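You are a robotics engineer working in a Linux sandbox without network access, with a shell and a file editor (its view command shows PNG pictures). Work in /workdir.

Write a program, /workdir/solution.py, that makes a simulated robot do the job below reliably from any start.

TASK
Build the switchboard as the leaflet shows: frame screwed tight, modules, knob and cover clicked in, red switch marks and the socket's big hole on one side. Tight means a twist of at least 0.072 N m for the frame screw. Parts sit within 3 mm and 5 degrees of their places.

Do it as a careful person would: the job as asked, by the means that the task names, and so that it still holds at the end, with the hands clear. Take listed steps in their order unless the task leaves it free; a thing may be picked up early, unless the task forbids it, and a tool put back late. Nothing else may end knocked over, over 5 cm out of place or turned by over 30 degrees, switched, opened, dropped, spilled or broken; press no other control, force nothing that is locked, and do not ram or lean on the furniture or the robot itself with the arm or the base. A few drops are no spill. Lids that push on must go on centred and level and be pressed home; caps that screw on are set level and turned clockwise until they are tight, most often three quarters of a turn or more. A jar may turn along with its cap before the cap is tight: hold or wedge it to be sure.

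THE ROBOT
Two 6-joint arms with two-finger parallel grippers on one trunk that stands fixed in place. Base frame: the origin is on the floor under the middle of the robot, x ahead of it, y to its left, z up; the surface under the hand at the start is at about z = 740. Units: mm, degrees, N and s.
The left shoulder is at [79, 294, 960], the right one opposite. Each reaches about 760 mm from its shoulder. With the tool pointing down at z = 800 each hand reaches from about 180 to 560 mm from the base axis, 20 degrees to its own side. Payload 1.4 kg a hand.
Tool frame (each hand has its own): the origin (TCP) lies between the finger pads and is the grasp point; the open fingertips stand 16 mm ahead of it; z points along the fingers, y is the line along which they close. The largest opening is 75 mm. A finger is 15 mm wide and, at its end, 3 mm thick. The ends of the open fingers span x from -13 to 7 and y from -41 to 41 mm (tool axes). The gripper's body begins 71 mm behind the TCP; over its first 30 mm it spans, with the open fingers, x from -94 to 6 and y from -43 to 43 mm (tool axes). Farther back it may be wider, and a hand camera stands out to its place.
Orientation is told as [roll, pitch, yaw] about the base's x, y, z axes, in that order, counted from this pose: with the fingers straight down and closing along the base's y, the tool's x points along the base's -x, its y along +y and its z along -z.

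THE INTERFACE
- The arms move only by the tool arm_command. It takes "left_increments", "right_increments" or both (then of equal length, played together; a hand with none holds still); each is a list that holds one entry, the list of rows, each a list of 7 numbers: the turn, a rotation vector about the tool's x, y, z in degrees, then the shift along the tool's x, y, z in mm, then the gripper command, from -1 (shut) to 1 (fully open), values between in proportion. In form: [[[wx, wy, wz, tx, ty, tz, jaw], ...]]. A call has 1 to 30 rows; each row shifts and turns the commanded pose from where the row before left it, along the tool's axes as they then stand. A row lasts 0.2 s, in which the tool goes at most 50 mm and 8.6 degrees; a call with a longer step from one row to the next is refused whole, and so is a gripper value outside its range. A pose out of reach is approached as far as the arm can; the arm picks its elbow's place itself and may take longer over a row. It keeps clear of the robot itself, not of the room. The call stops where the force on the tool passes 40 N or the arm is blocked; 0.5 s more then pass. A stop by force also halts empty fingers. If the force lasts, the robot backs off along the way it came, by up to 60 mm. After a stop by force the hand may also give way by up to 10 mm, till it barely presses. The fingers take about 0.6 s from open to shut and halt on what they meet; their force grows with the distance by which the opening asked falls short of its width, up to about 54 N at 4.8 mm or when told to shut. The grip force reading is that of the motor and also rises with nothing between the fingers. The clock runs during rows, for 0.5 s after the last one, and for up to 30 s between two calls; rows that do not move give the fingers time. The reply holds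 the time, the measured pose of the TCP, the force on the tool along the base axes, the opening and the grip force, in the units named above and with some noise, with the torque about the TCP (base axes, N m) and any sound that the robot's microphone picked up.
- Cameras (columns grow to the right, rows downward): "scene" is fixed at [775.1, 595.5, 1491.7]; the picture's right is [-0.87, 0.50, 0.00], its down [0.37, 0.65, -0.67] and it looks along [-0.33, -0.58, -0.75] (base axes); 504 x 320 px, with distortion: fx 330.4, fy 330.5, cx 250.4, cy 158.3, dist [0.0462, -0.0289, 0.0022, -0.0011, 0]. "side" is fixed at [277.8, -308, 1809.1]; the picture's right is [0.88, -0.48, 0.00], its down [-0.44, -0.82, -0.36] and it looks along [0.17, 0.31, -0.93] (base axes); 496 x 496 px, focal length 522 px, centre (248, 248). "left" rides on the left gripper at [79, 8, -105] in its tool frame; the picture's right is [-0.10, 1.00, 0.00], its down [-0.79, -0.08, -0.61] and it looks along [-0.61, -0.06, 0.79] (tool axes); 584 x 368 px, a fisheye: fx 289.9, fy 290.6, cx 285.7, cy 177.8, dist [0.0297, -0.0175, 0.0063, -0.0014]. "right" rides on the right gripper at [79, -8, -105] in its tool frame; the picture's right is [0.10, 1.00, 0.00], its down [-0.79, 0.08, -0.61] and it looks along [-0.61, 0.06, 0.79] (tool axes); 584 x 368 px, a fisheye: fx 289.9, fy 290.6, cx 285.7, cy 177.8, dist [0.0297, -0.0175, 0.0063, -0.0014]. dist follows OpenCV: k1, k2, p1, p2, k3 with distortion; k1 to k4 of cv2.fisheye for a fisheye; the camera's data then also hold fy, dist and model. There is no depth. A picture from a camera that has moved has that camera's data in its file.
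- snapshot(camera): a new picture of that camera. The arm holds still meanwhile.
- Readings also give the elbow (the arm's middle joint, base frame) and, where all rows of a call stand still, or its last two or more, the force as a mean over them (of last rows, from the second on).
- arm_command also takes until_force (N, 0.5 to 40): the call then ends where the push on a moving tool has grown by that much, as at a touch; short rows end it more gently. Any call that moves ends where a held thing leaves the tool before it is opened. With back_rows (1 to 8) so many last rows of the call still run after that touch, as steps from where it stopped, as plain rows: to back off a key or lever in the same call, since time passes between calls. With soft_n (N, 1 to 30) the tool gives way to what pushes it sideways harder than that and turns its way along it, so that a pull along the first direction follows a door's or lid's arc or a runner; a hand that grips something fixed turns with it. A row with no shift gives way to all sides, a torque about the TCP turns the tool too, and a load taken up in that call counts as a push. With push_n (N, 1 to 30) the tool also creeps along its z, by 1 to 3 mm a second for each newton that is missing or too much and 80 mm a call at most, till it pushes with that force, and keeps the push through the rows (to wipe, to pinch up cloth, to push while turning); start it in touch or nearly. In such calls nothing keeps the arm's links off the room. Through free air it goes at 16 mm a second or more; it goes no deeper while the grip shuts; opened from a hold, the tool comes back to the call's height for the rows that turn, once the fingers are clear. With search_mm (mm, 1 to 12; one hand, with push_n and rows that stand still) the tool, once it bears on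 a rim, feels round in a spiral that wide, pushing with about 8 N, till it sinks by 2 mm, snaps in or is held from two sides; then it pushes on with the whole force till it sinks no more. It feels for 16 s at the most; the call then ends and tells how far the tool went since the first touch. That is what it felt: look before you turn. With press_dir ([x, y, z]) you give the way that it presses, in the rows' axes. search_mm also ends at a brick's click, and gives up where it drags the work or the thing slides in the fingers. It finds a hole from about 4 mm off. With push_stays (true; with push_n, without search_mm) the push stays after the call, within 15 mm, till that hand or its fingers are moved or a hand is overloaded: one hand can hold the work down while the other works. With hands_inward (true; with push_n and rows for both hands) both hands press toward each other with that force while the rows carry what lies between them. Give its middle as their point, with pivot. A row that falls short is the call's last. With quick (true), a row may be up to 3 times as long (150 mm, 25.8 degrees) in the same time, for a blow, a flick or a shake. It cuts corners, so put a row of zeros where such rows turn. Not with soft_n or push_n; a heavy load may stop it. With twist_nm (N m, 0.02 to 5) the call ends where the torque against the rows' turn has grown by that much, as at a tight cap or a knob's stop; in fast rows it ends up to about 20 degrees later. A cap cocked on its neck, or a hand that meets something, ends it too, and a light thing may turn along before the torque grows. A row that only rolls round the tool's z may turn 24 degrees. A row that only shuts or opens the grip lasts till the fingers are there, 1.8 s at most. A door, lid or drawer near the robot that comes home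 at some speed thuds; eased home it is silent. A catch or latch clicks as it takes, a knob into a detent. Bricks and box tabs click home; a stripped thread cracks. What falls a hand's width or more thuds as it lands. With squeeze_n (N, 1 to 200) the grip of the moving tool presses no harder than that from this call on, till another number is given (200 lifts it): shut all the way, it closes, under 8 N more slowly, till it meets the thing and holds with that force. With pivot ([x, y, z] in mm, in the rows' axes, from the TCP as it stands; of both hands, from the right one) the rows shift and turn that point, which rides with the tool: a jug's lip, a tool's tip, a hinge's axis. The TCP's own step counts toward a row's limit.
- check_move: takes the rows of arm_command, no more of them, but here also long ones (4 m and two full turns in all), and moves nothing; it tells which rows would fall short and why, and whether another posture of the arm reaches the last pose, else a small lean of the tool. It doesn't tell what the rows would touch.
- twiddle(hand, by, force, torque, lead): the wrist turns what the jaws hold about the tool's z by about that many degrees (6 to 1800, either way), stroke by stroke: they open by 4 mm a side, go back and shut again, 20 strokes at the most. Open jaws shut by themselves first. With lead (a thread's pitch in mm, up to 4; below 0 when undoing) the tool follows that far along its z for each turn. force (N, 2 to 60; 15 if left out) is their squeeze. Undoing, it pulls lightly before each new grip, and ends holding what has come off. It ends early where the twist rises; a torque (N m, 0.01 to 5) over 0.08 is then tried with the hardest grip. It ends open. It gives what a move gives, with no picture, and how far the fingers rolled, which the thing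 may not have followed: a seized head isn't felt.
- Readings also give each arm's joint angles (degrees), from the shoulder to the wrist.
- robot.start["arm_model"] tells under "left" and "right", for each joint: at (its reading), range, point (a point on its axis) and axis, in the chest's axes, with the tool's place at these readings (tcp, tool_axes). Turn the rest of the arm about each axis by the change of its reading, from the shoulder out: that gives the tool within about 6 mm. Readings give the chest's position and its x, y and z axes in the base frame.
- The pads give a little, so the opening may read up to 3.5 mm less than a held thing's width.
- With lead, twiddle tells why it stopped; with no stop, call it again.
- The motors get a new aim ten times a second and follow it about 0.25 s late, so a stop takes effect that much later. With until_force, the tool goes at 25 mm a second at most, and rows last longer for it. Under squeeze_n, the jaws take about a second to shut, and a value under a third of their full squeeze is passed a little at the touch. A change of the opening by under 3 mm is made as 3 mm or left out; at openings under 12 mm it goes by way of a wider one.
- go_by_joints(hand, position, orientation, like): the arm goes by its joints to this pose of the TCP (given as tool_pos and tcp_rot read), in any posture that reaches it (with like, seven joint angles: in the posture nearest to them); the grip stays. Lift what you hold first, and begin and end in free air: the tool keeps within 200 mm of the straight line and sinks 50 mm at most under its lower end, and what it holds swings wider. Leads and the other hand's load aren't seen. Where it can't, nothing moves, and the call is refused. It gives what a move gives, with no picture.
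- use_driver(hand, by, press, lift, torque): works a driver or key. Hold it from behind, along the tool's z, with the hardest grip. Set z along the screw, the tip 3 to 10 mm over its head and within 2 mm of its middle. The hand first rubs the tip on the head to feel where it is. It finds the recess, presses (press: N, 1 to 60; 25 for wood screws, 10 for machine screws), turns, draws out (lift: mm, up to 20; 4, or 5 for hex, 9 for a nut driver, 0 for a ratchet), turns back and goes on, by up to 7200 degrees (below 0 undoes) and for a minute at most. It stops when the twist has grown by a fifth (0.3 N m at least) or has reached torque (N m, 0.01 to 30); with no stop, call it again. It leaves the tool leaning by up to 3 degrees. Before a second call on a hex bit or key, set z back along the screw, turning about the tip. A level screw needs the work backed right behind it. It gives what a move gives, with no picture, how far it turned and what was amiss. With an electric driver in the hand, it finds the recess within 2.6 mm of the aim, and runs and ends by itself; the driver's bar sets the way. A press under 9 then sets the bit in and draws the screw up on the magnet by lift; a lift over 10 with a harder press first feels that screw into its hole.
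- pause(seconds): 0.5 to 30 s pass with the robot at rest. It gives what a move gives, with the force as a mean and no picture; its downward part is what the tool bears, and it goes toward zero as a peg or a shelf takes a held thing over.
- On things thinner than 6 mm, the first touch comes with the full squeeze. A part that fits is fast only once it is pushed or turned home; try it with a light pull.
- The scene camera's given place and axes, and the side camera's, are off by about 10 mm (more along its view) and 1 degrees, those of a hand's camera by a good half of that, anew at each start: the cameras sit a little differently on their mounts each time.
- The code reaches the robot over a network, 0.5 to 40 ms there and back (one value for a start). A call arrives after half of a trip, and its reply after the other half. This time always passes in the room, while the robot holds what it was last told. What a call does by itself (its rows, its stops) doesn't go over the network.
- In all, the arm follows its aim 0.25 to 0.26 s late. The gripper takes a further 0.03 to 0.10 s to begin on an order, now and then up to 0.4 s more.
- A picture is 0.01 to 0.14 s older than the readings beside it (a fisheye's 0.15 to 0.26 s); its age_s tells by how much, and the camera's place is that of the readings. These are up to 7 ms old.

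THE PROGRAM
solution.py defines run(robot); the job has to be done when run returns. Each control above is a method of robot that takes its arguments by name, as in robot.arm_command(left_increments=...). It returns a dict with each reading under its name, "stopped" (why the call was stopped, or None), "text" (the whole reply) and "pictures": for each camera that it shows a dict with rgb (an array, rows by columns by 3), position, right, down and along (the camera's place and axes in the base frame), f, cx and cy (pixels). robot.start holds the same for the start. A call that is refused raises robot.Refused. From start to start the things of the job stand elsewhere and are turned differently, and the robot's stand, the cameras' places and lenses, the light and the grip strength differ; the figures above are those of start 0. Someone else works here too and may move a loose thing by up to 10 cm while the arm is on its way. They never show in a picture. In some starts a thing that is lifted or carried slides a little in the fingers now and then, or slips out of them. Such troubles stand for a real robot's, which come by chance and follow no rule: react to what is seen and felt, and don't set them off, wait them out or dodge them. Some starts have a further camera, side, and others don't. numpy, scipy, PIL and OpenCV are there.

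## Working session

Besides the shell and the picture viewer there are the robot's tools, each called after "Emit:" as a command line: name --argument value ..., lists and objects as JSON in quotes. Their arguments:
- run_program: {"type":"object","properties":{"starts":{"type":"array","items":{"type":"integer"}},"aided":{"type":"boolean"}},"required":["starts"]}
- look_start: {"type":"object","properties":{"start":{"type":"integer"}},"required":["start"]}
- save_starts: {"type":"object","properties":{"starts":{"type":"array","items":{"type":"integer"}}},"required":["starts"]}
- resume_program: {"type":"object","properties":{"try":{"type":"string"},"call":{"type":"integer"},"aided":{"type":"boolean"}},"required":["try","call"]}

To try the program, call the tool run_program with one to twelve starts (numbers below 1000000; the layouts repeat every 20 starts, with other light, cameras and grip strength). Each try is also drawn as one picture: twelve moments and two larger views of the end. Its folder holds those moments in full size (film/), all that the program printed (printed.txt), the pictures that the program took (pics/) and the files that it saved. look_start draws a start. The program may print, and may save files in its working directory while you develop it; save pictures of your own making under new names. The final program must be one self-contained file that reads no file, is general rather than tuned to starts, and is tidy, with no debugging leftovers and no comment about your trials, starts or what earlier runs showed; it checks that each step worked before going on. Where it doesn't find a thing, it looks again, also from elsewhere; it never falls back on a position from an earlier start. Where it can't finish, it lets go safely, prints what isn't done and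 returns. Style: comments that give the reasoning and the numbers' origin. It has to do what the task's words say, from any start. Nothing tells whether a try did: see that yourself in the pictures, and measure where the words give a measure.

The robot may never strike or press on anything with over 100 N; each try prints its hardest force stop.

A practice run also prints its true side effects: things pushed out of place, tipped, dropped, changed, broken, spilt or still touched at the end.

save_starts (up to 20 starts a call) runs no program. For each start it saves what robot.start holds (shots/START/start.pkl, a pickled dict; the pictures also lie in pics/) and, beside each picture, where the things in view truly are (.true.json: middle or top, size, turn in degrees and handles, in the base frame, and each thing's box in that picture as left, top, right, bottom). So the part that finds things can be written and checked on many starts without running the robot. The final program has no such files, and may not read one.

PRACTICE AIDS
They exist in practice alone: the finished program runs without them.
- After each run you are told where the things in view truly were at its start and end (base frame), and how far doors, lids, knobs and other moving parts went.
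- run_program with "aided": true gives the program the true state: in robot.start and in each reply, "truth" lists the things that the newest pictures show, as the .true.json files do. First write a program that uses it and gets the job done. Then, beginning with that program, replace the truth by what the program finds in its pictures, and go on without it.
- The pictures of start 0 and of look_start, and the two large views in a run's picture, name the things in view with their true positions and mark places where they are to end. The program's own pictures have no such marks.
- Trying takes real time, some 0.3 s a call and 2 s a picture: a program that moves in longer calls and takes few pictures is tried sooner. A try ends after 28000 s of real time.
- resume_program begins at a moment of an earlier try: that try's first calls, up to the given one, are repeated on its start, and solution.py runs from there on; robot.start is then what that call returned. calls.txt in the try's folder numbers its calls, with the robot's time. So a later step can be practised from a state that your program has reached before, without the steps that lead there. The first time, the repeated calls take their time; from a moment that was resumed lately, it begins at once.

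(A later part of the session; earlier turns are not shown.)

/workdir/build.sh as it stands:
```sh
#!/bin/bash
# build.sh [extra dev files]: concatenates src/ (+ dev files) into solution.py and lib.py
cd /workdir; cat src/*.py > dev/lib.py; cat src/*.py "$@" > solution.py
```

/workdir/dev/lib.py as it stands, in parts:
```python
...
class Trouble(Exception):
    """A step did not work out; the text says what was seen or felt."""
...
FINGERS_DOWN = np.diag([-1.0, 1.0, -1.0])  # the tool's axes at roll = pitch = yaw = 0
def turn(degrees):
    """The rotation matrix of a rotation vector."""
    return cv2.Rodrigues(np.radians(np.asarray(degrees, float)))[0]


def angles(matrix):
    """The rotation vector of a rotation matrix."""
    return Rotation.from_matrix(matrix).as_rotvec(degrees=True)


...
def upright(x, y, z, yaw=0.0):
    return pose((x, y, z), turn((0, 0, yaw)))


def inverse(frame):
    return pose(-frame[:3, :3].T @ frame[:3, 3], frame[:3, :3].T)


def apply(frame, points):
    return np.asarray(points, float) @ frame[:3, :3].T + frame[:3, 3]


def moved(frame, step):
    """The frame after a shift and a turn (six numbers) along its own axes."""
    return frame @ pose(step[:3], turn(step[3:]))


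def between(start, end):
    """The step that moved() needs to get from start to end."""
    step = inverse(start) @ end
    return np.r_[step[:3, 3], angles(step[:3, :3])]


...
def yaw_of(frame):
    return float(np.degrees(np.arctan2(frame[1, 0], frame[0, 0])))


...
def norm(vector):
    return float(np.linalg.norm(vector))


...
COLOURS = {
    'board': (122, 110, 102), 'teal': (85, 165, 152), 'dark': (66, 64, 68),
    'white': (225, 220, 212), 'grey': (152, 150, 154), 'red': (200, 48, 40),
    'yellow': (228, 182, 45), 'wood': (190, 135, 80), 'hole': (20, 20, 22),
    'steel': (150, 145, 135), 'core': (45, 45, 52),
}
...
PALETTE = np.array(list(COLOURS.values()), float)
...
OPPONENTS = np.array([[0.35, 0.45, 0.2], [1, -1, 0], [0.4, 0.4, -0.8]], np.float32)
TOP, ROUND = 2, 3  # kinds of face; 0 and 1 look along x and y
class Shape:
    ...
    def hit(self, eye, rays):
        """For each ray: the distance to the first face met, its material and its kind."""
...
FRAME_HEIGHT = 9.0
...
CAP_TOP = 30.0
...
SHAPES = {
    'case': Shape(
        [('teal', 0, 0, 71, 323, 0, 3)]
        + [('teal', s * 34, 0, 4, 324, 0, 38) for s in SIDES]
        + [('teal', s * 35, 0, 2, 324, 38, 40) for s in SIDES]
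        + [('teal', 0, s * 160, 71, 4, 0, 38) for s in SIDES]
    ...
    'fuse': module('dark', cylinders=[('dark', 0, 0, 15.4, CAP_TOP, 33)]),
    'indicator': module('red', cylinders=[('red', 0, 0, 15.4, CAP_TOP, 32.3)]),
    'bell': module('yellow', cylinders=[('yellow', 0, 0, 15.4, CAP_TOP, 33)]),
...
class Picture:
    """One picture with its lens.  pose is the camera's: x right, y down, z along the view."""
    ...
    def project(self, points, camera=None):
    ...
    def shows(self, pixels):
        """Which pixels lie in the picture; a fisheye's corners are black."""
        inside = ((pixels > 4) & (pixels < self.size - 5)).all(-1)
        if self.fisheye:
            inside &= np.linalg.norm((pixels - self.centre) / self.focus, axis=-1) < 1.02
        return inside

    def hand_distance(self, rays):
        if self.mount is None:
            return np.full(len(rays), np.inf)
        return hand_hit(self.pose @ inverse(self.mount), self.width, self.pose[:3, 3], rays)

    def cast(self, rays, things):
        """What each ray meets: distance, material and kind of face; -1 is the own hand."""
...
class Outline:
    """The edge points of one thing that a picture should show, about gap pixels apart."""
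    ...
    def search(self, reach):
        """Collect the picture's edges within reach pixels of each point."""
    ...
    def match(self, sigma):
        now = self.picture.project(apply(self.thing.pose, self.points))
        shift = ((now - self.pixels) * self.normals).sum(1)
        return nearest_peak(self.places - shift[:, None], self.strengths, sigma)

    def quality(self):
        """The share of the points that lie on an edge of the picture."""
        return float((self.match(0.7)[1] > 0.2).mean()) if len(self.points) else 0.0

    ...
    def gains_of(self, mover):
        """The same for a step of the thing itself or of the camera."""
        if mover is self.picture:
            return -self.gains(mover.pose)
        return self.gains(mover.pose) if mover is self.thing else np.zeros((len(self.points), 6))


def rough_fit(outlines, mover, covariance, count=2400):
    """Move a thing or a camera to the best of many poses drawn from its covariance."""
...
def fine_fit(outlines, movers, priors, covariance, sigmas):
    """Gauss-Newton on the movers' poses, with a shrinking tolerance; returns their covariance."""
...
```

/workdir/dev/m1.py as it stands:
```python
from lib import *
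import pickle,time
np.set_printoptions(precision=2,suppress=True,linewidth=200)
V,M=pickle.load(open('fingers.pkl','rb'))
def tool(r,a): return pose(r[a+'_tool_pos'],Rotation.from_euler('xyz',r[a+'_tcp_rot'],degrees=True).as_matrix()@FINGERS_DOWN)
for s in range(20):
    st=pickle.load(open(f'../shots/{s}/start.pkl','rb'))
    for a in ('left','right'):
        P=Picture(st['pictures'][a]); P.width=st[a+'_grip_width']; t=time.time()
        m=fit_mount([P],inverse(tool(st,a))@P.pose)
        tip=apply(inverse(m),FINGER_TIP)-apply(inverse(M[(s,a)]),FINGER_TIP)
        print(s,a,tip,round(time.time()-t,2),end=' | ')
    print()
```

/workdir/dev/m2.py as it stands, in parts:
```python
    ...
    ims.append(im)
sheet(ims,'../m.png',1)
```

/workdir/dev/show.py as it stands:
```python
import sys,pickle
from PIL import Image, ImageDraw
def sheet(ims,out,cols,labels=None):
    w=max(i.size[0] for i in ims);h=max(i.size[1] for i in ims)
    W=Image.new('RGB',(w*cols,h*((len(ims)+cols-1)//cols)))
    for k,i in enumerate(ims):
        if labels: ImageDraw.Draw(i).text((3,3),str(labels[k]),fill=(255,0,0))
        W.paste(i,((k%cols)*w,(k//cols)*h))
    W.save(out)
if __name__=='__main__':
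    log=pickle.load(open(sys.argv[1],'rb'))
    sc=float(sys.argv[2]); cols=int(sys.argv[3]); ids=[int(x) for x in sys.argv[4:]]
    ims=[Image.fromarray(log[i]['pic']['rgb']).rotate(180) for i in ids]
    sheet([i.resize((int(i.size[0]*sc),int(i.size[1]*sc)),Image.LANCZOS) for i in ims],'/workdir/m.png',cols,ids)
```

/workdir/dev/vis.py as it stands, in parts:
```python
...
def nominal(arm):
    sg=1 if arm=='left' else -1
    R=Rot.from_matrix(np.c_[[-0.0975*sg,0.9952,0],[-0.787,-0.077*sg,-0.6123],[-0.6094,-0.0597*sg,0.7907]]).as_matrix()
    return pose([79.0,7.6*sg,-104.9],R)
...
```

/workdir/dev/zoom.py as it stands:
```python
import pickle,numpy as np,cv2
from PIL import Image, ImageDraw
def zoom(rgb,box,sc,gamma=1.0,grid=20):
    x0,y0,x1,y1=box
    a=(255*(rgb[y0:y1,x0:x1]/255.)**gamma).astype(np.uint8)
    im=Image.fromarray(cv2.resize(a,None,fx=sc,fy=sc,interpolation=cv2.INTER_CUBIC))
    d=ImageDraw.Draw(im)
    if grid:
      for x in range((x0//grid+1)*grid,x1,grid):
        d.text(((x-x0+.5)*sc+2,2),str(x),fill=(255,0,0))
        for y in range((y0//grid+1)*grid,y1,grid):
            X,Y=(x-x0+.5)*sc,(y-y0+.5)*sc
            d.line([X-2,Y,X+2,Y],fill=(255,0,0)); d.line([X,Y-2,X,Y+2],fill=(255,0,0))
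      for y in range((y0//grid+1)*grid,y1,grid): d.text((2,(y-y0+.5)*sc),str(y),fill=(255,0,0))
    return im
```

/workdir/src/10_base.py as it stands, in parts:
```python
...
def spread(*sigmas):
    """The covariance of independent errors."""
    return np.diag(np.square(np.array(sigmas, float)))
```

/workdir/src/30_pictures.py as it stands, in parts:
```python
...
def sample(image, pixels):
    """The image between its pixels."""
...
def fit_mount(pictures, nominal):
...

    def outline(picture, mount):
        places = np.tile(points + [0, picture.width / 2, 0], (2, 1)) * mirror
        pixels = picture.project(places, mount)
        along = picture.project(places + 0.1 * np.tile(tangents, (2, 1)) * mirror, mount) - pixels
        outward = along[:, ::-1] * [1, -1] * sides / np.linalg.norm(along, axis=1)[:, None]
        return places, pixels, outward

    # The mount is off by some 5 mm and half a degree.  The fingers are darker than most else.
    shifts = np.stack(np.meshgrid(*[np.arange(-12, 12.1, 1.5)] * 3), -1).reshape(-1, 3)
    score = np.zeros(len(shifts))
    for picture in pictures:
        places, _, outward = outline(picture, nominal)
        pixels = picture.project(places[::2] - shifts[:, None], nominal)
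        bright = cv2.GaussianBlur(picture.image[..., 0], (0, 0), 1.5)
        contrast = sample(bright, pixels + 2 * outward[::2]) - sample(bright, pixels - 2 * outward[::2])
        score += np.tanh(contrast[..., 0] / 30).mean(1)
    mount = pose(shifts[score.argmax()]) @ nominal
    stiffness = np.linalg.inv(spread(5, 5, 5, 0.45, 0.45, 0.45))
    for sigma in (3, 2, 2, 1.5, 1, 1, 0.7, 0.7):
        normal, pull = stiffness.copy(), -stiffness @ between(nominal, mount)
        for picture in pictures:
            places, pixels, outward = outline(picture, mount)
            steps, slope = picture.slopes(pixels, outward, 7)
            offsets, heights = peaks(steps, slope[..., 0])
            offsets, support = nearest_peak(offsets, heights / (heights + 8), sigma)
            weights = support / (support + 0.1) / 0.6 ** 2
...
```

View /workdir/m.png

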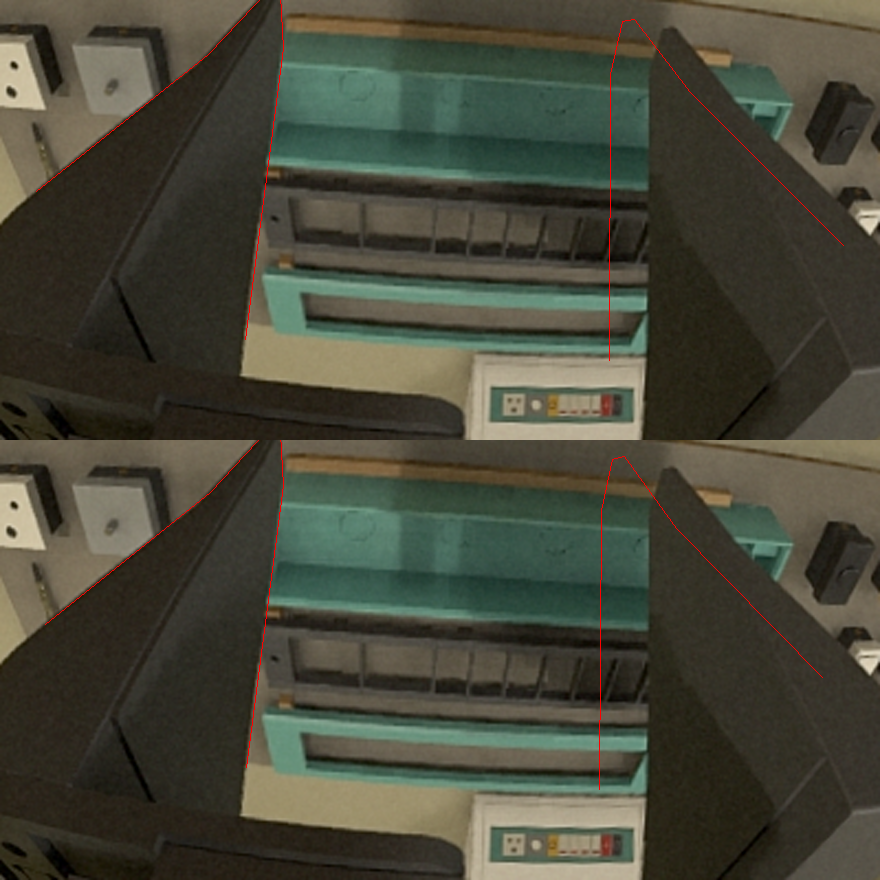

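```bash
cd /workdir; python3 - <<'E'
s=open('src/30_pictures.py').read()
s=s.replace("""    # The mount is off by some 5 mm and half a degree.  The fingers are darker than most else.
    shifts = np.stack(np.meshgrid(*[np.arange(-12, 12.1, 1.5)] * 3), -1).reshape(-1, 3)
""","""    # The mount is off by some millimetres, more along the view, and by half a degree.
    # The fingers are darker than most else.
    across, along = np.arange(-15, 15.1, 1.5), np.arange(-28, 28.1, 2)
    shifts = np.stack(np.meshgrid(across, across, along), -1).reshape(-1, 3) @ nominal[:3, :3].T
""").replace("spread(5, 5, 5, 0.45, 0.45, 0.45)","spread(4, 4, 8, 0.45, 0.45, 0.45)")
s=s.replace("""        contrast = sample(bright, pixels + 2 * outward[::2]) - sample(bright, pixels - 2 * outward[::2])
        score += np.tanh(contrast[..., 0] / 30).mean(1)
""","""        outside, inside = (sample(bright, pixels + side * outward[::2]) for side in (2, -2))
        score += np.tanh((outside - inside)[..., 0] / 20).mean(1)
""")
open('src/30_pictures.py','w').write(s)
E
./build.sh; cd dev; sed -i 's/print(s,a,tip,round(time.time()-t,2),end=.*/print(s,a,tip,between(inverse(tool(st,a))@P.pose,m),end=" | ")/' m1.py; python3 m1.py
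```

```text
0 left [ 0.04 -0.06  0.01] [-2.39 -5.56  8.6  -0.4  -0.14  0.15] | 0 right [ 0.05  0.02 -0.01] [ 3.94 -1.26 -0.63 -0.07 -0.29 -0.37] | 
1 left [ 0.11 -0.2   0.08] [-0.02  2.06 -0.79  0.49  0.04 -0.54] | 1 right [ 0.02 -0.04  0.09] [-0.53  0.55 -4.05  0.06 -0.12 -0.18] | 
2 left [ 0.    0.03 -0.13] [-2.54  1.32 -3.67  0.03  0.18  0.17] | 2 right [ 0.03 -0.03  0.  ] [ 0.72  3.1   4.47 -0.08  0.39  0.24] | 
3 left [-0.01 -0.01 -0.02] [ 0.17 -4.25 -1.16  0.64  0.2  -0.33] | 3 right [-0.01  0.09 -0.34] [-2.42 -1.15 -3.09  0.29 -0.37 -0.22] | 
4 left [ 0.   -0.01  0.03] [ 0.18  1.19  1.73 -0.21 -0.12  0.2 ] | 4 right [-0.01 -0.05  0.08] [  1.69   4.37 -11.39  -0.28  -0.18  -0.05] | 
5 left [ 0.03  0.01 -0.06] [ 0.58 -2.11  7.63 -0.03 -0.23 -0.3 ] | 5 right [-0.02  0.01 -0.04] [ 1.16  1.35 -0.98 -0.51  0.16  0.15] | 
6 left [-0.01 -0.02  0.07] [-1.42 -2.45 -7.84  0.05  0.15  0.08] | 6 right [ 0.01 -0.05  0.14] [-0.54  2.31  4.21  0.31  0.22  0.03] | 
7 left [ 0.01 -0.01  0.07] [ 7.06  4.2   7.83  0.01 -0.28  0.57] | 7 right [-0.   -0.01 -0.  ] [ 0.95  4.21 -8.51  0.23  0.12  0.31] | 
8 left [ 0.01 -0.03  0.11] [-3.52 -1.48  5.47  0.03  0.15  0.71] | 8 right [-0.01 -0.02  0.03] [ 3.51  4.99 -4.48 -0.03  0.57 -0.53] | 
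9 left [-0.01 -0.06  0.2 ] [0.9  2.65 4.1  0.29 0.26 0.06] | 9 right [-0.02 -0.07  0.19] [-4.33 -2.16 -2.07  0.02  0.48 -0.42] | 
10 left [-0.01 -0.02  0.04] [ 1.05  1.45  4.79  0.16  0.32 -0.14] | 10 right [-0.    0.04 -0.2 ] [ 0.42  0.02 -2.48 -0.03  0.05 -0.02] | 
11 left [-0.02 -0.03  0.  ] [-1.29  2.41 -2.33  0.23 -0.22 -0.63] | 11 right [-0.08  0.02 -0.17] [-2.66 -5.83 -1.47  0.2   0.19 -0.18] | 
12 left [ 0.01 -0.03  0.11] [ -7.72  -2.37 -11.06  -0.09   0.35   0.04] | 12 right [-0.   -0.03  0.05] [-1.56  1.64  0.22  0.12  0.18  0.32] | 
13 left [ 0.01 -0.05  0.19] [ 1.46  4.49  2.88 -0.59  0.    0.03] | 13 right [  5.4    4.84 -18.88] [-5.17  7.45 19.19 -0.47 -0.17 -0.21] | 
14 left [ 0.02 -0.07  0.17] [ 3.46 10.05 10.08 -0.12 -0.16  0.35] | 14 right [-0.01  0.03 -0.18] [  0.65 -11.02   3.94   0.1    0.51  -0.31] | 
15 left [ 0.01 -0.01 -0.07] [ 1.03 -3.09 11.18 -0.19  0.31 -0.41] | 15 right [-0.02 -0.02  0.1 ] [-2.11 -3.68 11.05  0.26 -0.27 -0.22] | 
16 left [ 0.    0.01 -0.02] [ 1.46 -1.95  1.97  0.14  0.46 -0.14] | 16 right [ 0.01  0.01 -0.23] [-4.65 -6.74  3.44  0.06 -0.61 -0.06] | 
17 left [-0.01 -0.03  0.04] [ -2.83   2.23 -18.65   0.19   0.15  -0.16] | 17 right [-0.05 -0.03  0.09] [  1.16   0.66 -11.14  -0.21   0.18  -0.08] | 
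18 left [-0.01 -0.01 -0.04] [-2.06 -7.01  6.7   0.09  0.24 -0.09] | 18 right [-0.05 -0.05  0.16] [ 7.78  1.14 -1.63 -0.27  0.19  0.24] | 
19 left [ 0.02 -0.   -0.04] [-3.04  0.26 -7.76 -0.08 -0.08  0.37] | 19 right [-0.01  0.05 -0.24] [-2.18  5.3  -4.77  0.34  0.53 -0.27] | 
```

```bash
cd /workdir; cat > src/40_arm.py <<'E'
# ----------------------------------------------------------------------------
# The arms
# ----------------------------------------------------------------------------

JOINTS = [0, 1, 3, 4, 5, 6]  # the third of the seven entries is a fixed one
ROW_SHIFT, ROW_TURN = 48.0, 8.3  # a little under what one row may do
WIDE_OPEN = 75.0

# What puts the true tool off its reading, and about how much of it there is.
OFFSETS, SAG, FOOT, TOOL, LOCAL = (slice(0, 6), slice(6, 9), slice(9, 15), slice(15, 21),
                                   slice(21, 27))
LOCAL_SIGMAS = (0.9, 0.9, 0.9, 0.2, 0.2, 0.2)
ERROR_SIGMAS = ((1.5, 1.5, 2, 3, 3, 3)      # the joints' zeros
                + (1, 1, 1)                 # shoulder, elbow and wrist bend under their load
                + (20, 20, 12, 0.7, 0.7, 1.5)  # the arm's foot, against the fixed camera's frame
                + (2, 2, 2, 1, 1, 1)        # the hand on the wrist
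                + LOCAL_SIGMAS)             # the rest, which holds only near the last look
LOCAL_RANGE = 150.0  # mm; a degree of turn counts as 3 mm


def hand_axes(lean, yaw=0.0):
    """Tool axes with the fingers leaning that far forward, then turned about the vertical."""
    return turn((0, 0, yaw)) @ turn((0, -lean, 0)) @ FINGERS_DOWN


class Chain:
    """An arm's kinematics, from the model that the robot gives."""

    def __init__(self, start, name):
        model = start['arm_model'][name]
        chest = pose(start['chest position'], np.array(start['chest axes']).T)
        self.given = np.array(model['at'])[JOINTS]
        self.low, self.high = np.array(model['range'])[JOINTS].T
        self.points = apply(chest, model['point'])[JOINTS]
        axes = (np.array(model['axis']) @ chest[:3, :3].T)[JOINTS]
        self.axes = axes / np.linalg.norm(axes, axis=1)[:, None]
        tool_axes = Rotation.from_matrix(np.array(model['tool_axes']).T).as_matrix()
        self.tool = chest @ pose(model['tcp'], tool_axes)

    def forward(self, joints):
        """The tool's pose, and its shift (mm) and turn for a degree of each joint."""
        frame, points, axes = np.eye(4), [], []
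        for point, axis, angle in zip(self.points, self.axes, joints - self.given):
            points.append(apply(frame, point))
            axes.append(frame[:3, :3] @ axis)
            rotation = turn(axis * angle)
            frame = frame @ pose(point - rotation @ point, rotation)
        tool = frame @ self.tool
        return tool, np.c_[np.radians(np.cross(axes, tool[:3, 3] - points)), axes].T

    def solve(self, goal, joints, forward=None):
        """Joint angles for a pose by damped least squares, and the mm they miss it by."""
        weight = np.array([1, 1, 1, 3, 3, 3.0])
        for _ in range(60):
            tool, gains = (forward or self.forward)(joints)
            miss = np.r_[goal[:3, 3] - tool[:3, 3], angles(goal[:3, :3] @ tool[:3, :3].T)] * weight
            if norm(miss) < 0.02:
                break
            gains = gains * weight[:, None]
            step = gains.T @ np.linalg.solve(gains @ gains.T + 0.01 * np.eye(6), miss)
            joints = np.clip(joints + step * min(1, 15 / np.abs(step).max()), self.low, self.high)
        return joints, norm(miss)


class Arm:
    """One arm.  Its methods take and give true poses; what is off in the readings is learnt
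    from the hand camera and kept in error."""

    def __init__(self, robot, name):
        self.robot, self.name = robot, name
        self.side = 1 if name == 'left' else -1
        self.chain = Chain(robot.start, name)
        self.error = np.zeros(len(ERROR_SIGMAS))
        self.jaw = 1.0
        self.held = None
        self.take(robot.start)
        self.aim = self.reading      # the commanded pose, which the soft arm trails
        self.looked_at = self.reading
        self.mount = inverse(self.reading) @ Picture(robot.start['pictures'][name]).pose

    def take(self, reply):
        def value(key):
            return np.array(reply[f'{self.name}_{key}'], float)

        axes = Rotation.from_euler('xyz', value('tcp_rot'), degrees=True).as_matrix()
        self.reading = pose(value('tool_pos'), axes @ FINGERS_DOWN)
        self.joints = self.chain.solve(self.reading, value('joint angles')[JOINTS])[0]
        self.width, self.force = float(value('grip_width')), value('force')
        self.reply = reply
        return reply

    # -- from joint readings to the true pose and back

    def nearness(self, reading):
        """How much of the local error, as last seen, still holds at that reading."""
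        step = between(self.looked_at, reading)
        return np.exp(-(norm(step[:3]) + 3 * norm(step[3:])) / LOCAL_RANGE)

    def forward(self, joints, error=None):
        error = self.error if error is None else error
        reading, gains = self.chain.forward(joints)
        true_joints = joints + error[OFFSETS]
        true_joints[1:4] -= error[SAG] * gains[2, 1:4] / 7  # 7 mm a degree: a lever of 400 mm
        tool, gains = self.chain.forward(true_joints)
        foot = pose(self.chain.points[0])
        tool = moved(foot, error[FOOT]) @ inverse(foot) @ tool
        return moved(tool, error[TOOL] + error[LOCAL] * self.nearness(reading)), gains

    @property
    def pose(self):
        return self.forward(self.joints)[0]

    def camera_gains(self):
        """How the camera's pose changes with each number in error."""
        camera = self.pose @ self.mount
        return np.stack([
            between(camera, self.forward(self.joints, self.error + 0.01 * step)[0] @ self.mount)
            for step in np.eye(len(self.error))], 1) / 0.01

    def joints_for(self, goal):
        """The joint readings at that true pose, or None if it is out of easy reach."""
        bearing = np.degrees(np.arctan2(*(goal[:3, 3] - self.chain.points[0])[1::-1]))
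        guess = np.array([-self.side * bearing, 45, 80, 45, 90, 0])
        joints, miss = self.chain.solve(goal, guess, self.forward)
        room = np.minimum(joints - self.chain.low, self.chain.high - joints)
        return joints if miss < 0.1 and room.min() > 2 else None

    def reading_for(self, goal):
        joints = self.joints_for(goal)
        if joints is None:
            raise Trouble(f'the {self.name} arm does not reach {goal[:3, 3].round().tolist()}')
        return self.chain.forward(joints)[0]

    # -- moving

    def send(self, aims, **options):
        """Command these poses, one a row."""
        for first in range(0, len(aims), 30):
            rows = []
            for aim in aims[first:first + 30]:
                step = between(self.aim, aim)
                rows.append([*step[3:].tolist(), *step[:3].tolist(), self.jaw])
                self.aim = aim
            self.take(self.robot.arm_command(**{f'{self.name}_increments': [rows]}, **options))
            if self.reply['stopped'] or 'push_n' in options:
                self.aim = self.reading
                break
        return self.reply

    @staticmethod
    def line(start, end, pace):
        """Poses from start to end, eased at both ends and about pace mm apart."""
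        shift, twist = end[:3, 3] - start[:3, 3], between(start, end)[3:]
        count = int(np.ceil(max(1, norm(shift) / min(pace, ROW_SHIFT / 1.5),
                                1.5 * norm(twist) / ROW_TURN)))
        t = np.arange(1, count + 1) / count
        return [pose(start[:3, 3] + s * shift, start[:3, :3] @ turn(s * twist))
                for s in t * t * (3 - 2 * t)]

    def move(self, *goals, pace=32.0, **options):
        """Go through these poses.  Friction leaves the tool up to 5 mm short."""
        aims = [self.aim]
        for goal in goals:
            aims += self.line(aims[-1], self.reading_for(goal), pace)
        return self.send(aims[1:], **options)

    def aim_for(self, goal):
        """The aim that keeps the present lag and so, going on the same way, ends at goal."""
        return self.reading_for(goal) @ inverse(self.reading) @ self.aim

    def nudge(self, goal, pace=5.0, **options):
        return self.send(self.line(self.aim, self.aim_for(goal), pace), **options)

    def grip(self, width, **options):
        self.jaw = float(np.clip(2 * width / WIDE_OPEN - 1, -1, 1))
        return self.send([self.aim] * 2, **options)

    def picture(self):
        picture = Picture(self.robot.snapshot(camera=self.name)['pictures'][self.name])
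        picture.pose, picture.mount, picture.width = self.pose @ self.mount, self.mount, self.width
        return picture


E
cat > src/50_scene.py <<'E'
# ----------------------------------------------------------------------------
# What is known of the scene
# ----------------------------------------------------------------------------

# The table is at about 740 and the board is 8 mm thick.  An error here is harmless: it is
# taken up by the arms' feet, as all poses are measured against the things on the board.
BOARD_TOP = 748.0
AREA = (250, 800, -600, 600)  # x and y range in which the arms could get at anything
# For each kind: its material, the height of its broad top face, the height of the foot over
# the board, and the turns that keep its outline but not its looks.
Looks = namedtuple('Looks', 'material top foot turns', defaults=(0, (0,)))
LOOKS = {
    'case': Looks('teal', 39),
    'cover': Looks('teal', 9, 10),
    'frame': Looks('dark', FRAME_HEIGHT, 10, (0, 180)),
    'bell': Looks('yellow', CAP_TOP),
    'indicator': Looks('red', CAP_TOP),
    'socket': Looks('white', CAP_TOP, 0, (0, 90, 180, 270)),
    'switch': Looks('white', CAP_TOP, 0, (0, 180)),
    'dimmer': Looks('grey', CAP_TOP, 0, (0, 90)),
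    'knob': Looks('white', 14.3),
    'block': Looks('wood', 7.4),
    'fuse': Looks('dark', CAP_TOP),
}
STANDING = spread(4, 4, 0.2, 0.2, 0.2, 4)  # a thing just found, flat on the board
SEEN = 0.45  # a thing that is there has over this share of its edges; chance gives about 0.2


class Thing:
    def __init__(self, kind, where):
        self.kind, self.shape, self.pose = kind, SHAPES[kind], where
        self.quality = 0.0  # of its fit in the last picture
        self.grip = self.grip_covariance = None  # while held: its pose in the tool frame

    def covers(self, points, margin=0.0):
        """Which points lie over or under the thing."""
        flat = apply(inverse(self.pose), points)[..., :2]
        return (np.abs(flat) < self.shape.most[:2] + margin).all(-1)


def log_colour(rgb):
    """Opponent colours of the logarithm: their differences stay the same in a shadow."""
    return np.log(np.asarray(rgb, np.float32) + 12) @ OPPONENTS.T


def likeness(picture, thing, scene):
    """The correlation between the picture and the colours expected on and round the thing."""
    corners = np.stack(np.meshgrid(*zip(thing.shape.least - 3, thing.shape.most + 3)), -1)
    box = picture.project(apply(thing.pose, corners.reshape(-1, 3)))
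    low, high = box.min(0), box.max(0)
    gap = max(1.0, np.sqrt(np.prod(high - low) / 5000))
    pixels = np.stack(np.meshgrid(*map(np.arange, low, high, (gap, gap))), -1).reshape(-1, 2)
    pixels = pixels[picture.shows(pixels)]
    rays = picture.rays(pixels)
    distance, material, face = picture.cast(rays, scene)
    own = thing.shape.hit(apply(inverse(thing.pose), picture.pose[:3, 3]), rays @ thing.pose[:3, :3])[0]
    use = np.isinf(distance) | (own <= distance)
    if (use & np.isfinite(own)).sum() < 20:
        return 0.0
    expected = log_colour(PALETTE[material[use]] * np.where(face[use] == TOP, 1, 0.72)[:, None])
    seen = log_colour(sample(picture.rgb, pixels[use]))
    expected, seen = expected - expected.mean(0), seen - seen.mean(0)
    return float((expected * seen).sum() / (norm(expected) * norm(seen) + 1e-9))


class Plan:
    """A picture laid out as a map at any height, to search it for outlines."""

    CELL = 2.0

    def __init__(self, picture):
        self.picture, self.maps = picture, {}
        x, y = np.meshgrid(np.arange(*AREA[:2], self.CELL), np.arange(*AREA[2:], self.CELL),
                           indexing='ij')
        self.grid = np.stack([x, y, 0 * x], -1)
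        width, height = picture.size
        coarse = np.stack(np.meshgrid(np.arange(0, width, 4.0), np.arange(0, height, 4.0)), -1)
        hand = np.isfinite(picture.hand_distance(picture.rays(coarse.reshape(-1, 2))))
        self.hand = hand.reshape(coarse.shape[:2]).astype(np.float32)
        self.colour = log_colour(cv2.GaussianBlur(picture.rgb, (0, 0), 0.7))

    def at(self, z):
        """The map at that height; what the picture does not show is NaN."""
        if z not in self.maps:
            pixels = self.picture.project(self.grid + [0, 0, z])
            colour = sample(self.colour, pixels).astype(np.float32)
            colour[~self.picture.shows(pixels) | (sample(self.hand, pixels / 4)[..., 0] > 0.2)] = np.nan
            self.maps[z] = colour
        return self.maps[z]

    def candidates(self, kind, others, count):
        """The poses at which the colour steps all round as it would from board to thing."""
        looks, half = LOOKS[kind], SHAPES[kind].most[:2]
        foot = BOARD_TOP + looks.foot
        top, ground = self.at(foot + looks.top), self.at(foot)
        step = log_colour(COLOURS[looks.material]) - log_colour(COLOURS['board'])
        if len(SHAPES[kind].low):
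            t = np.linspace(-0.8, 0.8, 5)[:, None]
            normals = np.repeat([(1, 0), (-1, 0), (0, 1), (0, -1)], len(t), 0)
            rim = (normals + np.tile(t, (4, 1)) * np.abs(normals[:, ::-1])) * half
            yaws = np.arange(-90, 90, min(10, np.degrees(4 / half.max())))
        else:
            t = np.linspace(0, 2 * np.pi, 20, endpoint=False)
            normals = np.c_[np.cos(t), np.sin(t)]
            rim, yaws = normals * half, [0]

        def merit(cells, yaw):
            rotation = turn((0, 0, yaw))[:2, :2]
            edge, out = rim @ rotation.T, normals @ rotation.T
            inner, outer = (
                tuple(np.clip(cells[:, None] + np.rint((edge + d * out) / self.CELL).astype(int),
                              0, np.array(top.shape[:2]) - 1).T) for d in (-3.5, 4.5))
            # Toward the camera the thing's side shows, and the board begins at its foot.
            facing = ((self.picture.pose[:2, 3] - self.grid[inner][..., :2]) * out[:, None]).sum(-1) > 0
            seen = top[inner] - np.where(facing[..., None], ground[outer], top[outer])
            along = seen @ step / norm(step) ** 2
            across = np.linalg.norm(seen - along[..., None] * step, axis=-1) / norm(step)
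            good = np.clip(2 * along, -0.5, 1) * np.exp(-(across / (0.35 + 0.5 * np.abs(along))) ** 2)
            return np.where(np.isnan(good), 0.3, good).mean(0)

        # Only places that have more of the thing's colour than their surroundings are tried.
        tint = np.nan_to_num((top - np.nanmedian(top, (0, 1))) @ step / norm(step) ** 2)
        size = np.sqrt(half.prod()) / self.CELL
        tint = cv2.GaussianBlur(tint, (0, 0), size / 2) - cv2.GaussianBlur(tint, (0, 0), 1.5 * size)
        for other in others:
            tint[other.covers(self.grid + [0, 0, foot], 4)] = -np.inf
        cells = np.argwhere(tint > max(0.02, np.percentile(tint, 92)))
        if half.max() > 100:
            cells = cells[(cells % 2 == 0).all(1)]
        scores = np.array([merit(cells, yaw) for yaw in yaws]).reshape(len(yaws), -1)
        best, found = scores.max(0), []
        while len(found) < count and len(best) and best.max() > 0.35:
            k = best.argmax()
            found.append(upright(*self.grid[tuple(cells[k])][:2], foot, yaws[scores[:, k].argmax()]))
            best[np.linalg.norm(cells - cells[k], axis=1) * self.CELL < 1.5 * half.min()] = 0
        return found


def fit_alone(picture, thing, scene, covariance, rough=True):
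    """Fit one thing with the camera taken as known.  Returns its new covariance."""
    prior = thing.pose
    if rough:
        rough_fit([Outline(picture, thing, scene)], thing, covariance, 900)
    for reach, sigmas in ((5, (2.5, 1.8, 1.3)), (3, (1.0, 0.8, 0.7))):
        outline = Outline(picture, thing, scene).search(reach)
        posterior = fine_fit([outline], [thing], [prior], covariance, sigmas)
    thing.quality = outline.quality() if len(outline.points) >= 12 else 0.0
    return posterior


class Scene:
    """The things' poses and the arms' errors, as one Kalman filter fed by the hand cameras."""

    def __init__(self, arms):
        self.arms, self.things = arms, []
        self.slots, self.covariance = {}, np.zeros((0, 0))
        for arm in arms:
            self.enter(arm, spread(*ERROR_SIGMAS))

    def enter(self, owner, covariance):
        """Start the bookkeeping on an arm or a thing, or start it afresh."""
        if owner not in self.slots:
            self.slots[owner] = len(self.covariance) + np.arange(len(covariance))
            self.covariance = np.pad(self.covariance, (0, len(covariance)))
        slot = self.slots[owner]
        self.covariance[slot] = self.covariance[:, slot] = 0
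        self.covariance[np.ix_(slot, slot)] = covariance

    def put(self, thing, covariance):
        if thing not in self.things:
            self.things.append(thing)
        self.enter(thing, covariance)
        return thing

    def loosen(self, things, covariance):
        """Allow that these things have moved together, along the first one's axes."""
        gains = np.vstack([
            np.stack([between(t.pose, moved(things[0].pose, 0.01 * step)
                              @ inverse(things[0].pose) @ t.pose) for step in np.eye(6)], 1) / 0.01
            for t in things])
        slot = np.concatenate([self.slots[t] for t in things])
        self.covariance[np.ix_(slot, slot)] += gains @ covariance @ gains.T

    def of_kind(self, kind):
        return [thing for thing in self.things if thing.kind == kind]

    def carry_along(self, arm, tool):
        if arm.held is not None:
            arm.held.pose = tool @ arm.held.grip

    def look(self, arm, picture=None):
        """Take a picture and correct the arm's error and the poses of all that it shows."""
        picture = picture or arm.picture()
        local, keep = self.slots[arm][LOCAL], arm.nearness(arm.reading)
        arm.error[LOCAL] *= keep
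        arm.looked_at = arm.reading
        self.covariance[local] *= keep
        self.covariance[:, local] *= keep
        self.covariance[np.ix_(local, local)] += (1.05 - keep ** 2) * spread(*LOCAL_SIGMAS)
        for each in self.arms:
            self.carry_along(each, each.pose)
        camera_gains = arm.camera_gains()
        priors = {picture: arm.pose @ arm.mount, **{thing: thing.pose for thing in self.things}}
        picture.pose, picture.mount = priors[picture], arm.mount

        def link(things):
            """The matrix that takes the filter's state to the camera's and these things' steps."""
            matrix = np.zeros((6 + 6 * len(things), len(self.covariance)))
            matrix[:6, self.slots[arm]] = camera_gains
            for k, thing in enumerate(things, 1):
                matrix[6 * k:6 * k + 6, self.slots[thing]] = np.eye(6)
            covariance = matrix @ self.covariance @ matrix.T
            covariance[:6, :6] += spread(0.4, 0.4, 0.4, 0.15, 0.15, 0.15)  # the arm trembles
            return matrix, covariance

        def outlines(things, gap=2.5):
            self.carry_along(arm, picture.pose @ inverse(arm.mount))
            found = [Outline(picture, thing, self.things, gap) for thing in things]
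            return [outline for outline in found if len(outline.points) >= 30 / gap]

        def blur(found, mover, covariance):
            """By how many pixels the edges may be off."""
            gains = np.vstack([outline.gains_of(mover) for outline in found])
            return np.sqrt(np.mean((gains @ covariance * gains).sum(1)))

        for thing in self.things:
            thing.quality = 0.0
        found = outlines([thing for thing in self.things if thing.grip is None], 5)
        if found:
            covariance = link([])[1]
            for scale in (1.0, 0.4, 0.15):
                if blur(found, picture, covariance * scale) > 1.8:
                    rough_fit(found, picture, covariance * scale)
                    found = outlines([outline.thing for outline in found], 5)
        for outline in found:
            covariance = link([outline.thing])[1][6:, 6:]
            if blur([outline], outline.thing, covariance) > 2.5:
                rough_fit([outline], outline.thing, covariance, 900)
        for reach, sigmas, least in ((6, (3, 2, 1.5, 1), 0.3), (3, (1, 0.8, 0.7), SEEN), (0, (0.7,), 0)):
            if reach:
                found = [outline.search(reach) for outline in outlines([o.thing for o in found])]
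            movers = [picture] + [outline.thing for outline in found]
            matrix, prior = link(movers[1:])
            posterior = fine_fit(found, movers, [priors[m] for m in movers], prior, sigmas)
            for outline in found:
                outline.thing.quality = outline.quality()
            found = [outline for outline in found if outline.thing.quality >= least]

        # The fit stands for a measurement; pass it on to all that is correlated with it.
        gain = self.covariance @ matrix.T @ np.linalg.inv(prior)
        change = gain @ np.concatenate([between(priors[m], m.pose) for m in movers])
        self.covariance -= gain @ (prior - posterior) @ gain.T
        self.covariance = (self.covariance + self.covariance.T) / 2
        for each in self.arms:
            each.error += change[self.slots[each]]
        for thing in self.things:
            thing.pose = moved(priors[thing], change[self.slots[thing]])

        tool = picture.pose @ inverse(arm.mount)
        self.carry_along(arm, tool)
        if arm.held is not None:
            held = arm.held
            covariance = fit_alone(picture, held, self.things, held.grip_covariance)
            if held.quality >= SEEN:
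                held.grip, held.grip_covariance = inverse(tool) @ held.pose, covariance
            self.carry_along(arm, arm.pose)
        return picture

    def spot(self, plan, kind, count=1):
        """Up to count things of a kind that are in the picture but not yet in the scene."""
        picture, found = plan.picture, []
        covariance = STANDING + spread(0, 0, 0.4 * LOOKS[kind].foot, 0, 0, 0)
        for guess in plan.candidates(kind, self.things, count + 2):
            versions = []
            for yaw in LOOKS[kind].turns:
                thing = Thing(kind, moved(guess, (0, 0, 0, 0, 0, yaw)))
                fit_alone(picture, thing, self.things + [thing], covariance)
                like = likeness(picture, thing, self.things + [thing])
                versions.append((thing.quality + like, like, thing))
            score, like, thing = max(versions, key=lambda version: version[0])
            if thing.quality >= SEEN and like > 0.5:
                found.append((score, thing))
        spotted = []
        for _, thing in sorted(found, key=lambda entry: -entry[0]):
            if len(spotted) < count and not any(t.covers(thing.pose[:3, 3]) for t in spotted):
                spotted.append(thing)
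        return spotted


E
./build.sh; cat > dev/viz.py <<'E'
def overlay(picture, things, scale=1.6, box=None, gamma=0.8, only=None):
    from PIL import Image, ImageDraw
    x0,y0,x1,y1=box or (0,0,*picture.size)
    a=(255*(picture.rgb[y0:y1,x0:x1]/255.)**gamma).astype(np.uint8)
    im=Image.fromarray(cv2.resize(a,None,fx=scale,fy=scale,interpolation=cv2.INTER_CUBIC)); d=ImageDraw.Draw(im)
    for t in (only or things):
        o=Outline(picture,t,things).search(3)
        if not len(o.points): continue
        for (x,y),w in zip((o.pixels-[x0,y0]+.5)*scale-.5,o.match(.7)[1]):
            d.rectangle((x-.5,y-.5,x+.5,y+.5),fill=(0,0,255) if w>0.2 else (255,0,0))
    return im.rotate(180) if picture.fisheye else im
E
cat > dev/s1.py <<'E'
from lib import *
import pickle,time
exec(open('viz.py').read())
from show import sheet
np.set_printoptions(precision=1,suppress=True,linewidth=200)
ims=[]
for s in range(20):
    st=pickle.load(open(f'../shots/{s}/start.pkl','rb')); t0=time.time()
    P=Picture(st['pictures']['scene']); sc=Scene([]); plan=Plan(P); out=''
    for kind in ('case','cover','frame'):
        for t in sc.spot(plan,kind):
            sc.put(t,STANDING); out+=f" {kind} {t.pose[:3,3]} {yaw_of(t.pose):.1f} q{t.quality:.2f} l{likeness(P,t,sc.things):.2f}"
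    print(s,out,round(time.time()-t0,1))
    if s<6: ims.append(overlay(P,sc.things,2.5,(80,40,340,280)))
sheet(ims,'../m.png',3)
E
cd dev; python3 s1.py
```

```text
0  3.1
1  case [461.1 -77.8 748. ] 0.3 q0.86 l0.54 3.3
2  case [470.  -76.2 748. ] 0.0 q0.84 l0.66 cover [677.2 -75.7 759.6] 0.1 q0.98 l0.52 frame [571.4 -74.3 760.5] -0.0 q0.92 l0.70 3.3
3  case [496.1 -88.7 748. ] 0.7 q0.87 l0.63 frame [598.8 -80.4 768.3] 0.5 q0.93 l0.59 3.2
4  case [474.4 -67.1 748. ] -0.1 q0.92 l0.60 frame [577.4 -65.5 759.2] -0.3 q0.88 l0.52 3.3
5  3.1
6  case [458.7 -69.2 748. ] -0.9 q0.74 l0.62 frame [561.1 -67.7 757.6] -1.1 q0.94 l0.66 3.1
7  case [478.9 -55.9 748. ] -0.6 q0.92 l0.57 frame [582.2 -56.4 758.4] -0.7 q0.90 l0.57 3.0
8  case [469.1 -87.4 748. ] -0.3 q0.88 l0.52 frame [575.6 -79.4 766.4] 0.5 q0.80 l0.69 3.1
9  case [479.6 -53.8 748. ] 0.3 q0.93 l0.59 cover [685.6 -37.  768.8] 0.3 q0.86 l0.61 frame [590.5 -56.4 757. ] 0.5 q0.90 l0.64 3.1
10  case [456.6 -63.6 748. ] 0.1 q0.90 l0.55 3.1
11  case [475.7 -48.5 748. ] -0.1 q0.84 l0.62 frame [578.1 -47.9 757.8] -0.2 q0.94 l0.58 3.2
12  case [476.  -56.3 748. ] -0.0 q0.79 l0.65 frame [576.9 -65.2 766.8] 0.2 q0.95 l0.57 3.2
13  case [475.  -42.3 748. ] -0.7 q0.88 l0.54 cover [680.3 -47.7 756.5] -0.6 q0.91 l0.62 frame [577.8 -38.8 760. ] -0.6 q0.73 l0.55 3.2
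14  case [483.7 -75.1 748. ] 0.4 q0.92 l0.59 frame [587.3 -74.5 759.2] 0.2 q0.93 l0.61 3.1
15  case [459.7 -75.3 748. ] 0.2 q0.95 l0.60 2.9
16  case [464.9 -94.9 748. ] -0.5 q0.85 l0.59 3.1
17  case [447.6 -92.2 748. ] -1.1 q0.93 l0.55 3.1
18  3.1
19  case [463.8 -85.7 748. ] 0.5 q0.84 l0.63 frame [565.5 -81.4 761.5] 0.5 q0.91 l0.57 3.1
```

```bash
cd /workdir/dev; cat > s2.py <<'E'
from lib import *
import pickle,time,cProfile
exec(open('viz.py').read())
from show import sheet
from zoom import zoom
np.set_printoptions(precision=1,suppress=True,linewidth=200)
ims=[]
for s in (0,5,18):
    st=pickle.load(open(f'../shots/{s}/start.pkl','rb')); t0=time.time()
    P=Picture(st['pictures']['scene']); plan=Plan(P); T=[]
    for kind in ('case','cover','frame'):
        t0=time.time(); C=plan.candidates(kind,T,3); print(s,kind,round(time.time()-t0,2))
        for k,g in enumerate(C):
            t=Thing(kind,g); fit_alone(P,t,T+[t],STANDING+spread(0,0,0.4*LOOKS[kind].foot,0,0,0))
            print('   ',g[:3,3],round(yaw_of(g)),t.pose[:3,3],f'q{t.quality:.2f} l{likeness(P,t,T+[t]):.2f}')
            if k==0: first=t
        T.append(first)
    ims+=[overlay(P,T,3,(80,50,300,260)),zoom(P.rgb,(80,50,300,260),3,1,0)]
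sheet(ims[::2]+ims[1::2],'../m.png',3)
E
python3 s2.py
```

```text
0 case 1.0
    [454. -84. 748.] -1 [447.8 -93.2 748. ] q0.91 l0.45
0 cover 1.04
0 frame 0.88
    [558. -76. 758.] -1 [561.6 -71.9 755.3] q0.74 l0.37
    [ 562. -204.  758.] -84 [ 564.5 -206.   757.2] q0.38 l0.19
    [550.  48. 758.] -86 [550.8  50.7 757.6] q0.29 l0.13
5 case 0.97
    [470. -60. 748.] 1 [471.6 -62.8 748. ] q0.86 l0.47
    [470.  84. 748.] 1 [470.8  88.2 748. ] q0.46 l0.21
    [470.  20. 748.] -1 [470.6  19.  748. ] q0.59 l0.28
5 cover 1.01
    [ 682. -160.  758.] 1 [ 683.2 -159.2  760.5] q0.57 l0.26
5 frame 0.9
    [570.   0. 758.] 2 [572.7  -8.5 754. ] q0.75 l0.41
    [430. 224. 758.] 25 [428.  225.9 759.7] q0.19 l0.24
    [422. 168. 758.] -42 [425.4 170.  760.4] q0.29 l0.11
18 case 0.96
    [666. -60. 748.] -1 [672.1 -55.3 748. ] q0.62 l0.34
    [ 670. -144.  748.] 2 [ 671.4 -144.1  748. ] q0.37 l0.21
18 cover 1.0
18 frame 0.9
    [574. -48. 758.] 1 [577.1 -43.  755.1] q0.57 l0.23
    [334. -20. 758.] -29 [333.9 -18.1 756.3] q0.19 l0.26
    [ 310. -516.  758.] -10 [ 312.5 -515.5  758.1] q0.18 l0.34
```

View /workdir/m.png

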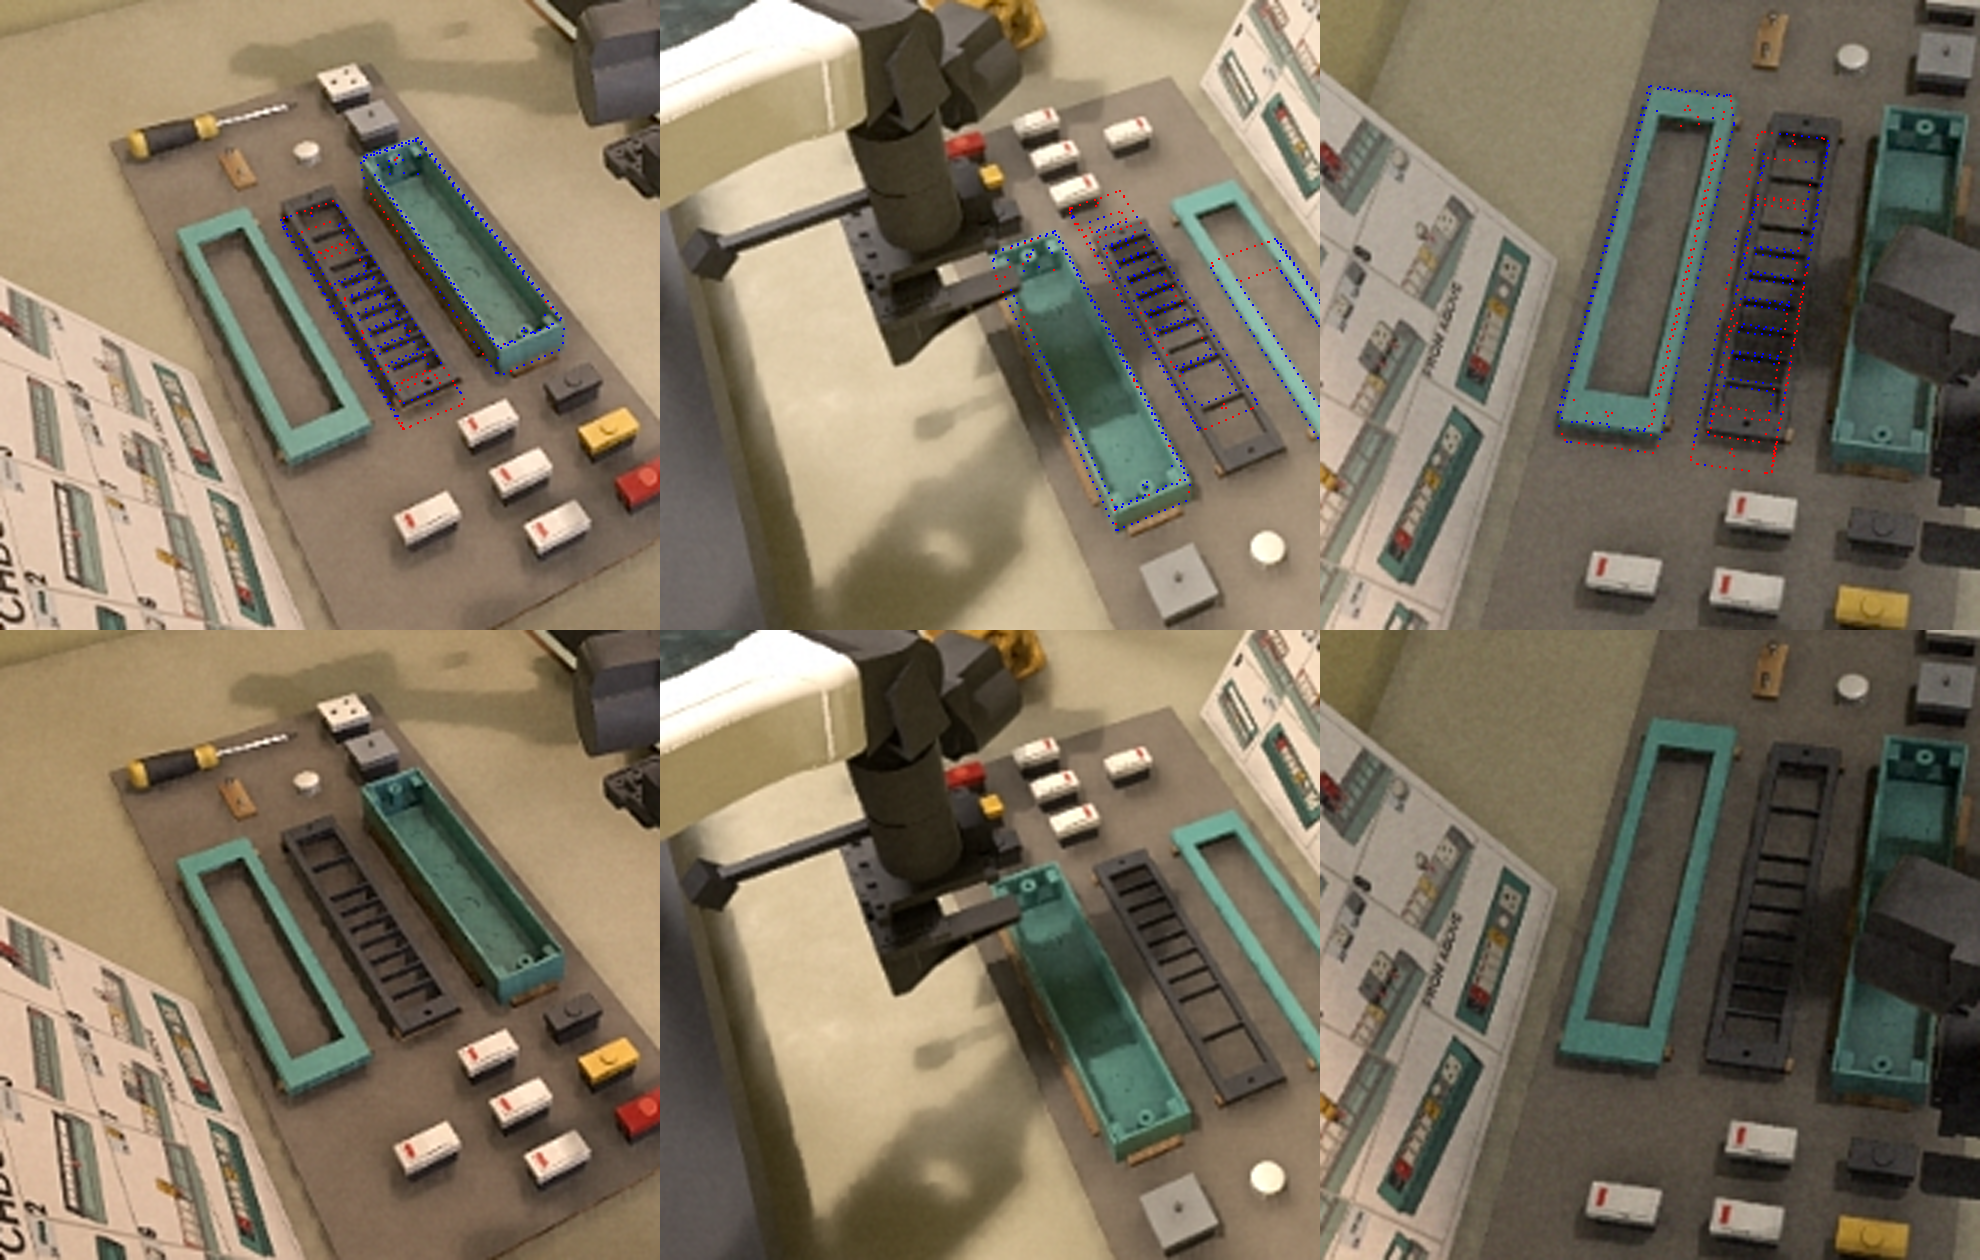

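```bash
cd /workdir; cat > dev/t6.py <<'E'
def run(robot):
    import pickle
    L, R = Arm(robot,'left'), Arm(robot,'right'); log=[]
    def view(a,x,y,z,lean,w):
        a.jaw=w/37.5-1
        a.move(pose((x,y,z),hand_axes(lean))); a.send([a.aim])
        log.append((a.name,a.reply,robot.snapshot(camera=a.name)['pictures'][a.name]))
    L.move(pose((330,330,950),hand_axes(0)))
    view(R,440,-100,930,5,75); view(R,450,-200,920,5,40); view(R,450,-330,920,5,75); view(R,520,-330,860,15,10)
    R.move(pose((330,-330,950),hand_axes(0)))
    view(L,440,20,930,5,75); view(L,450,120,920,5,40); view(L,450,220,920,5,75); view(L,520,220,860,15,10)
    pickle.dump(log,open('log.pkl','wb'))
E
./build.sh dev/t6.py
```

```text
(no output)
```

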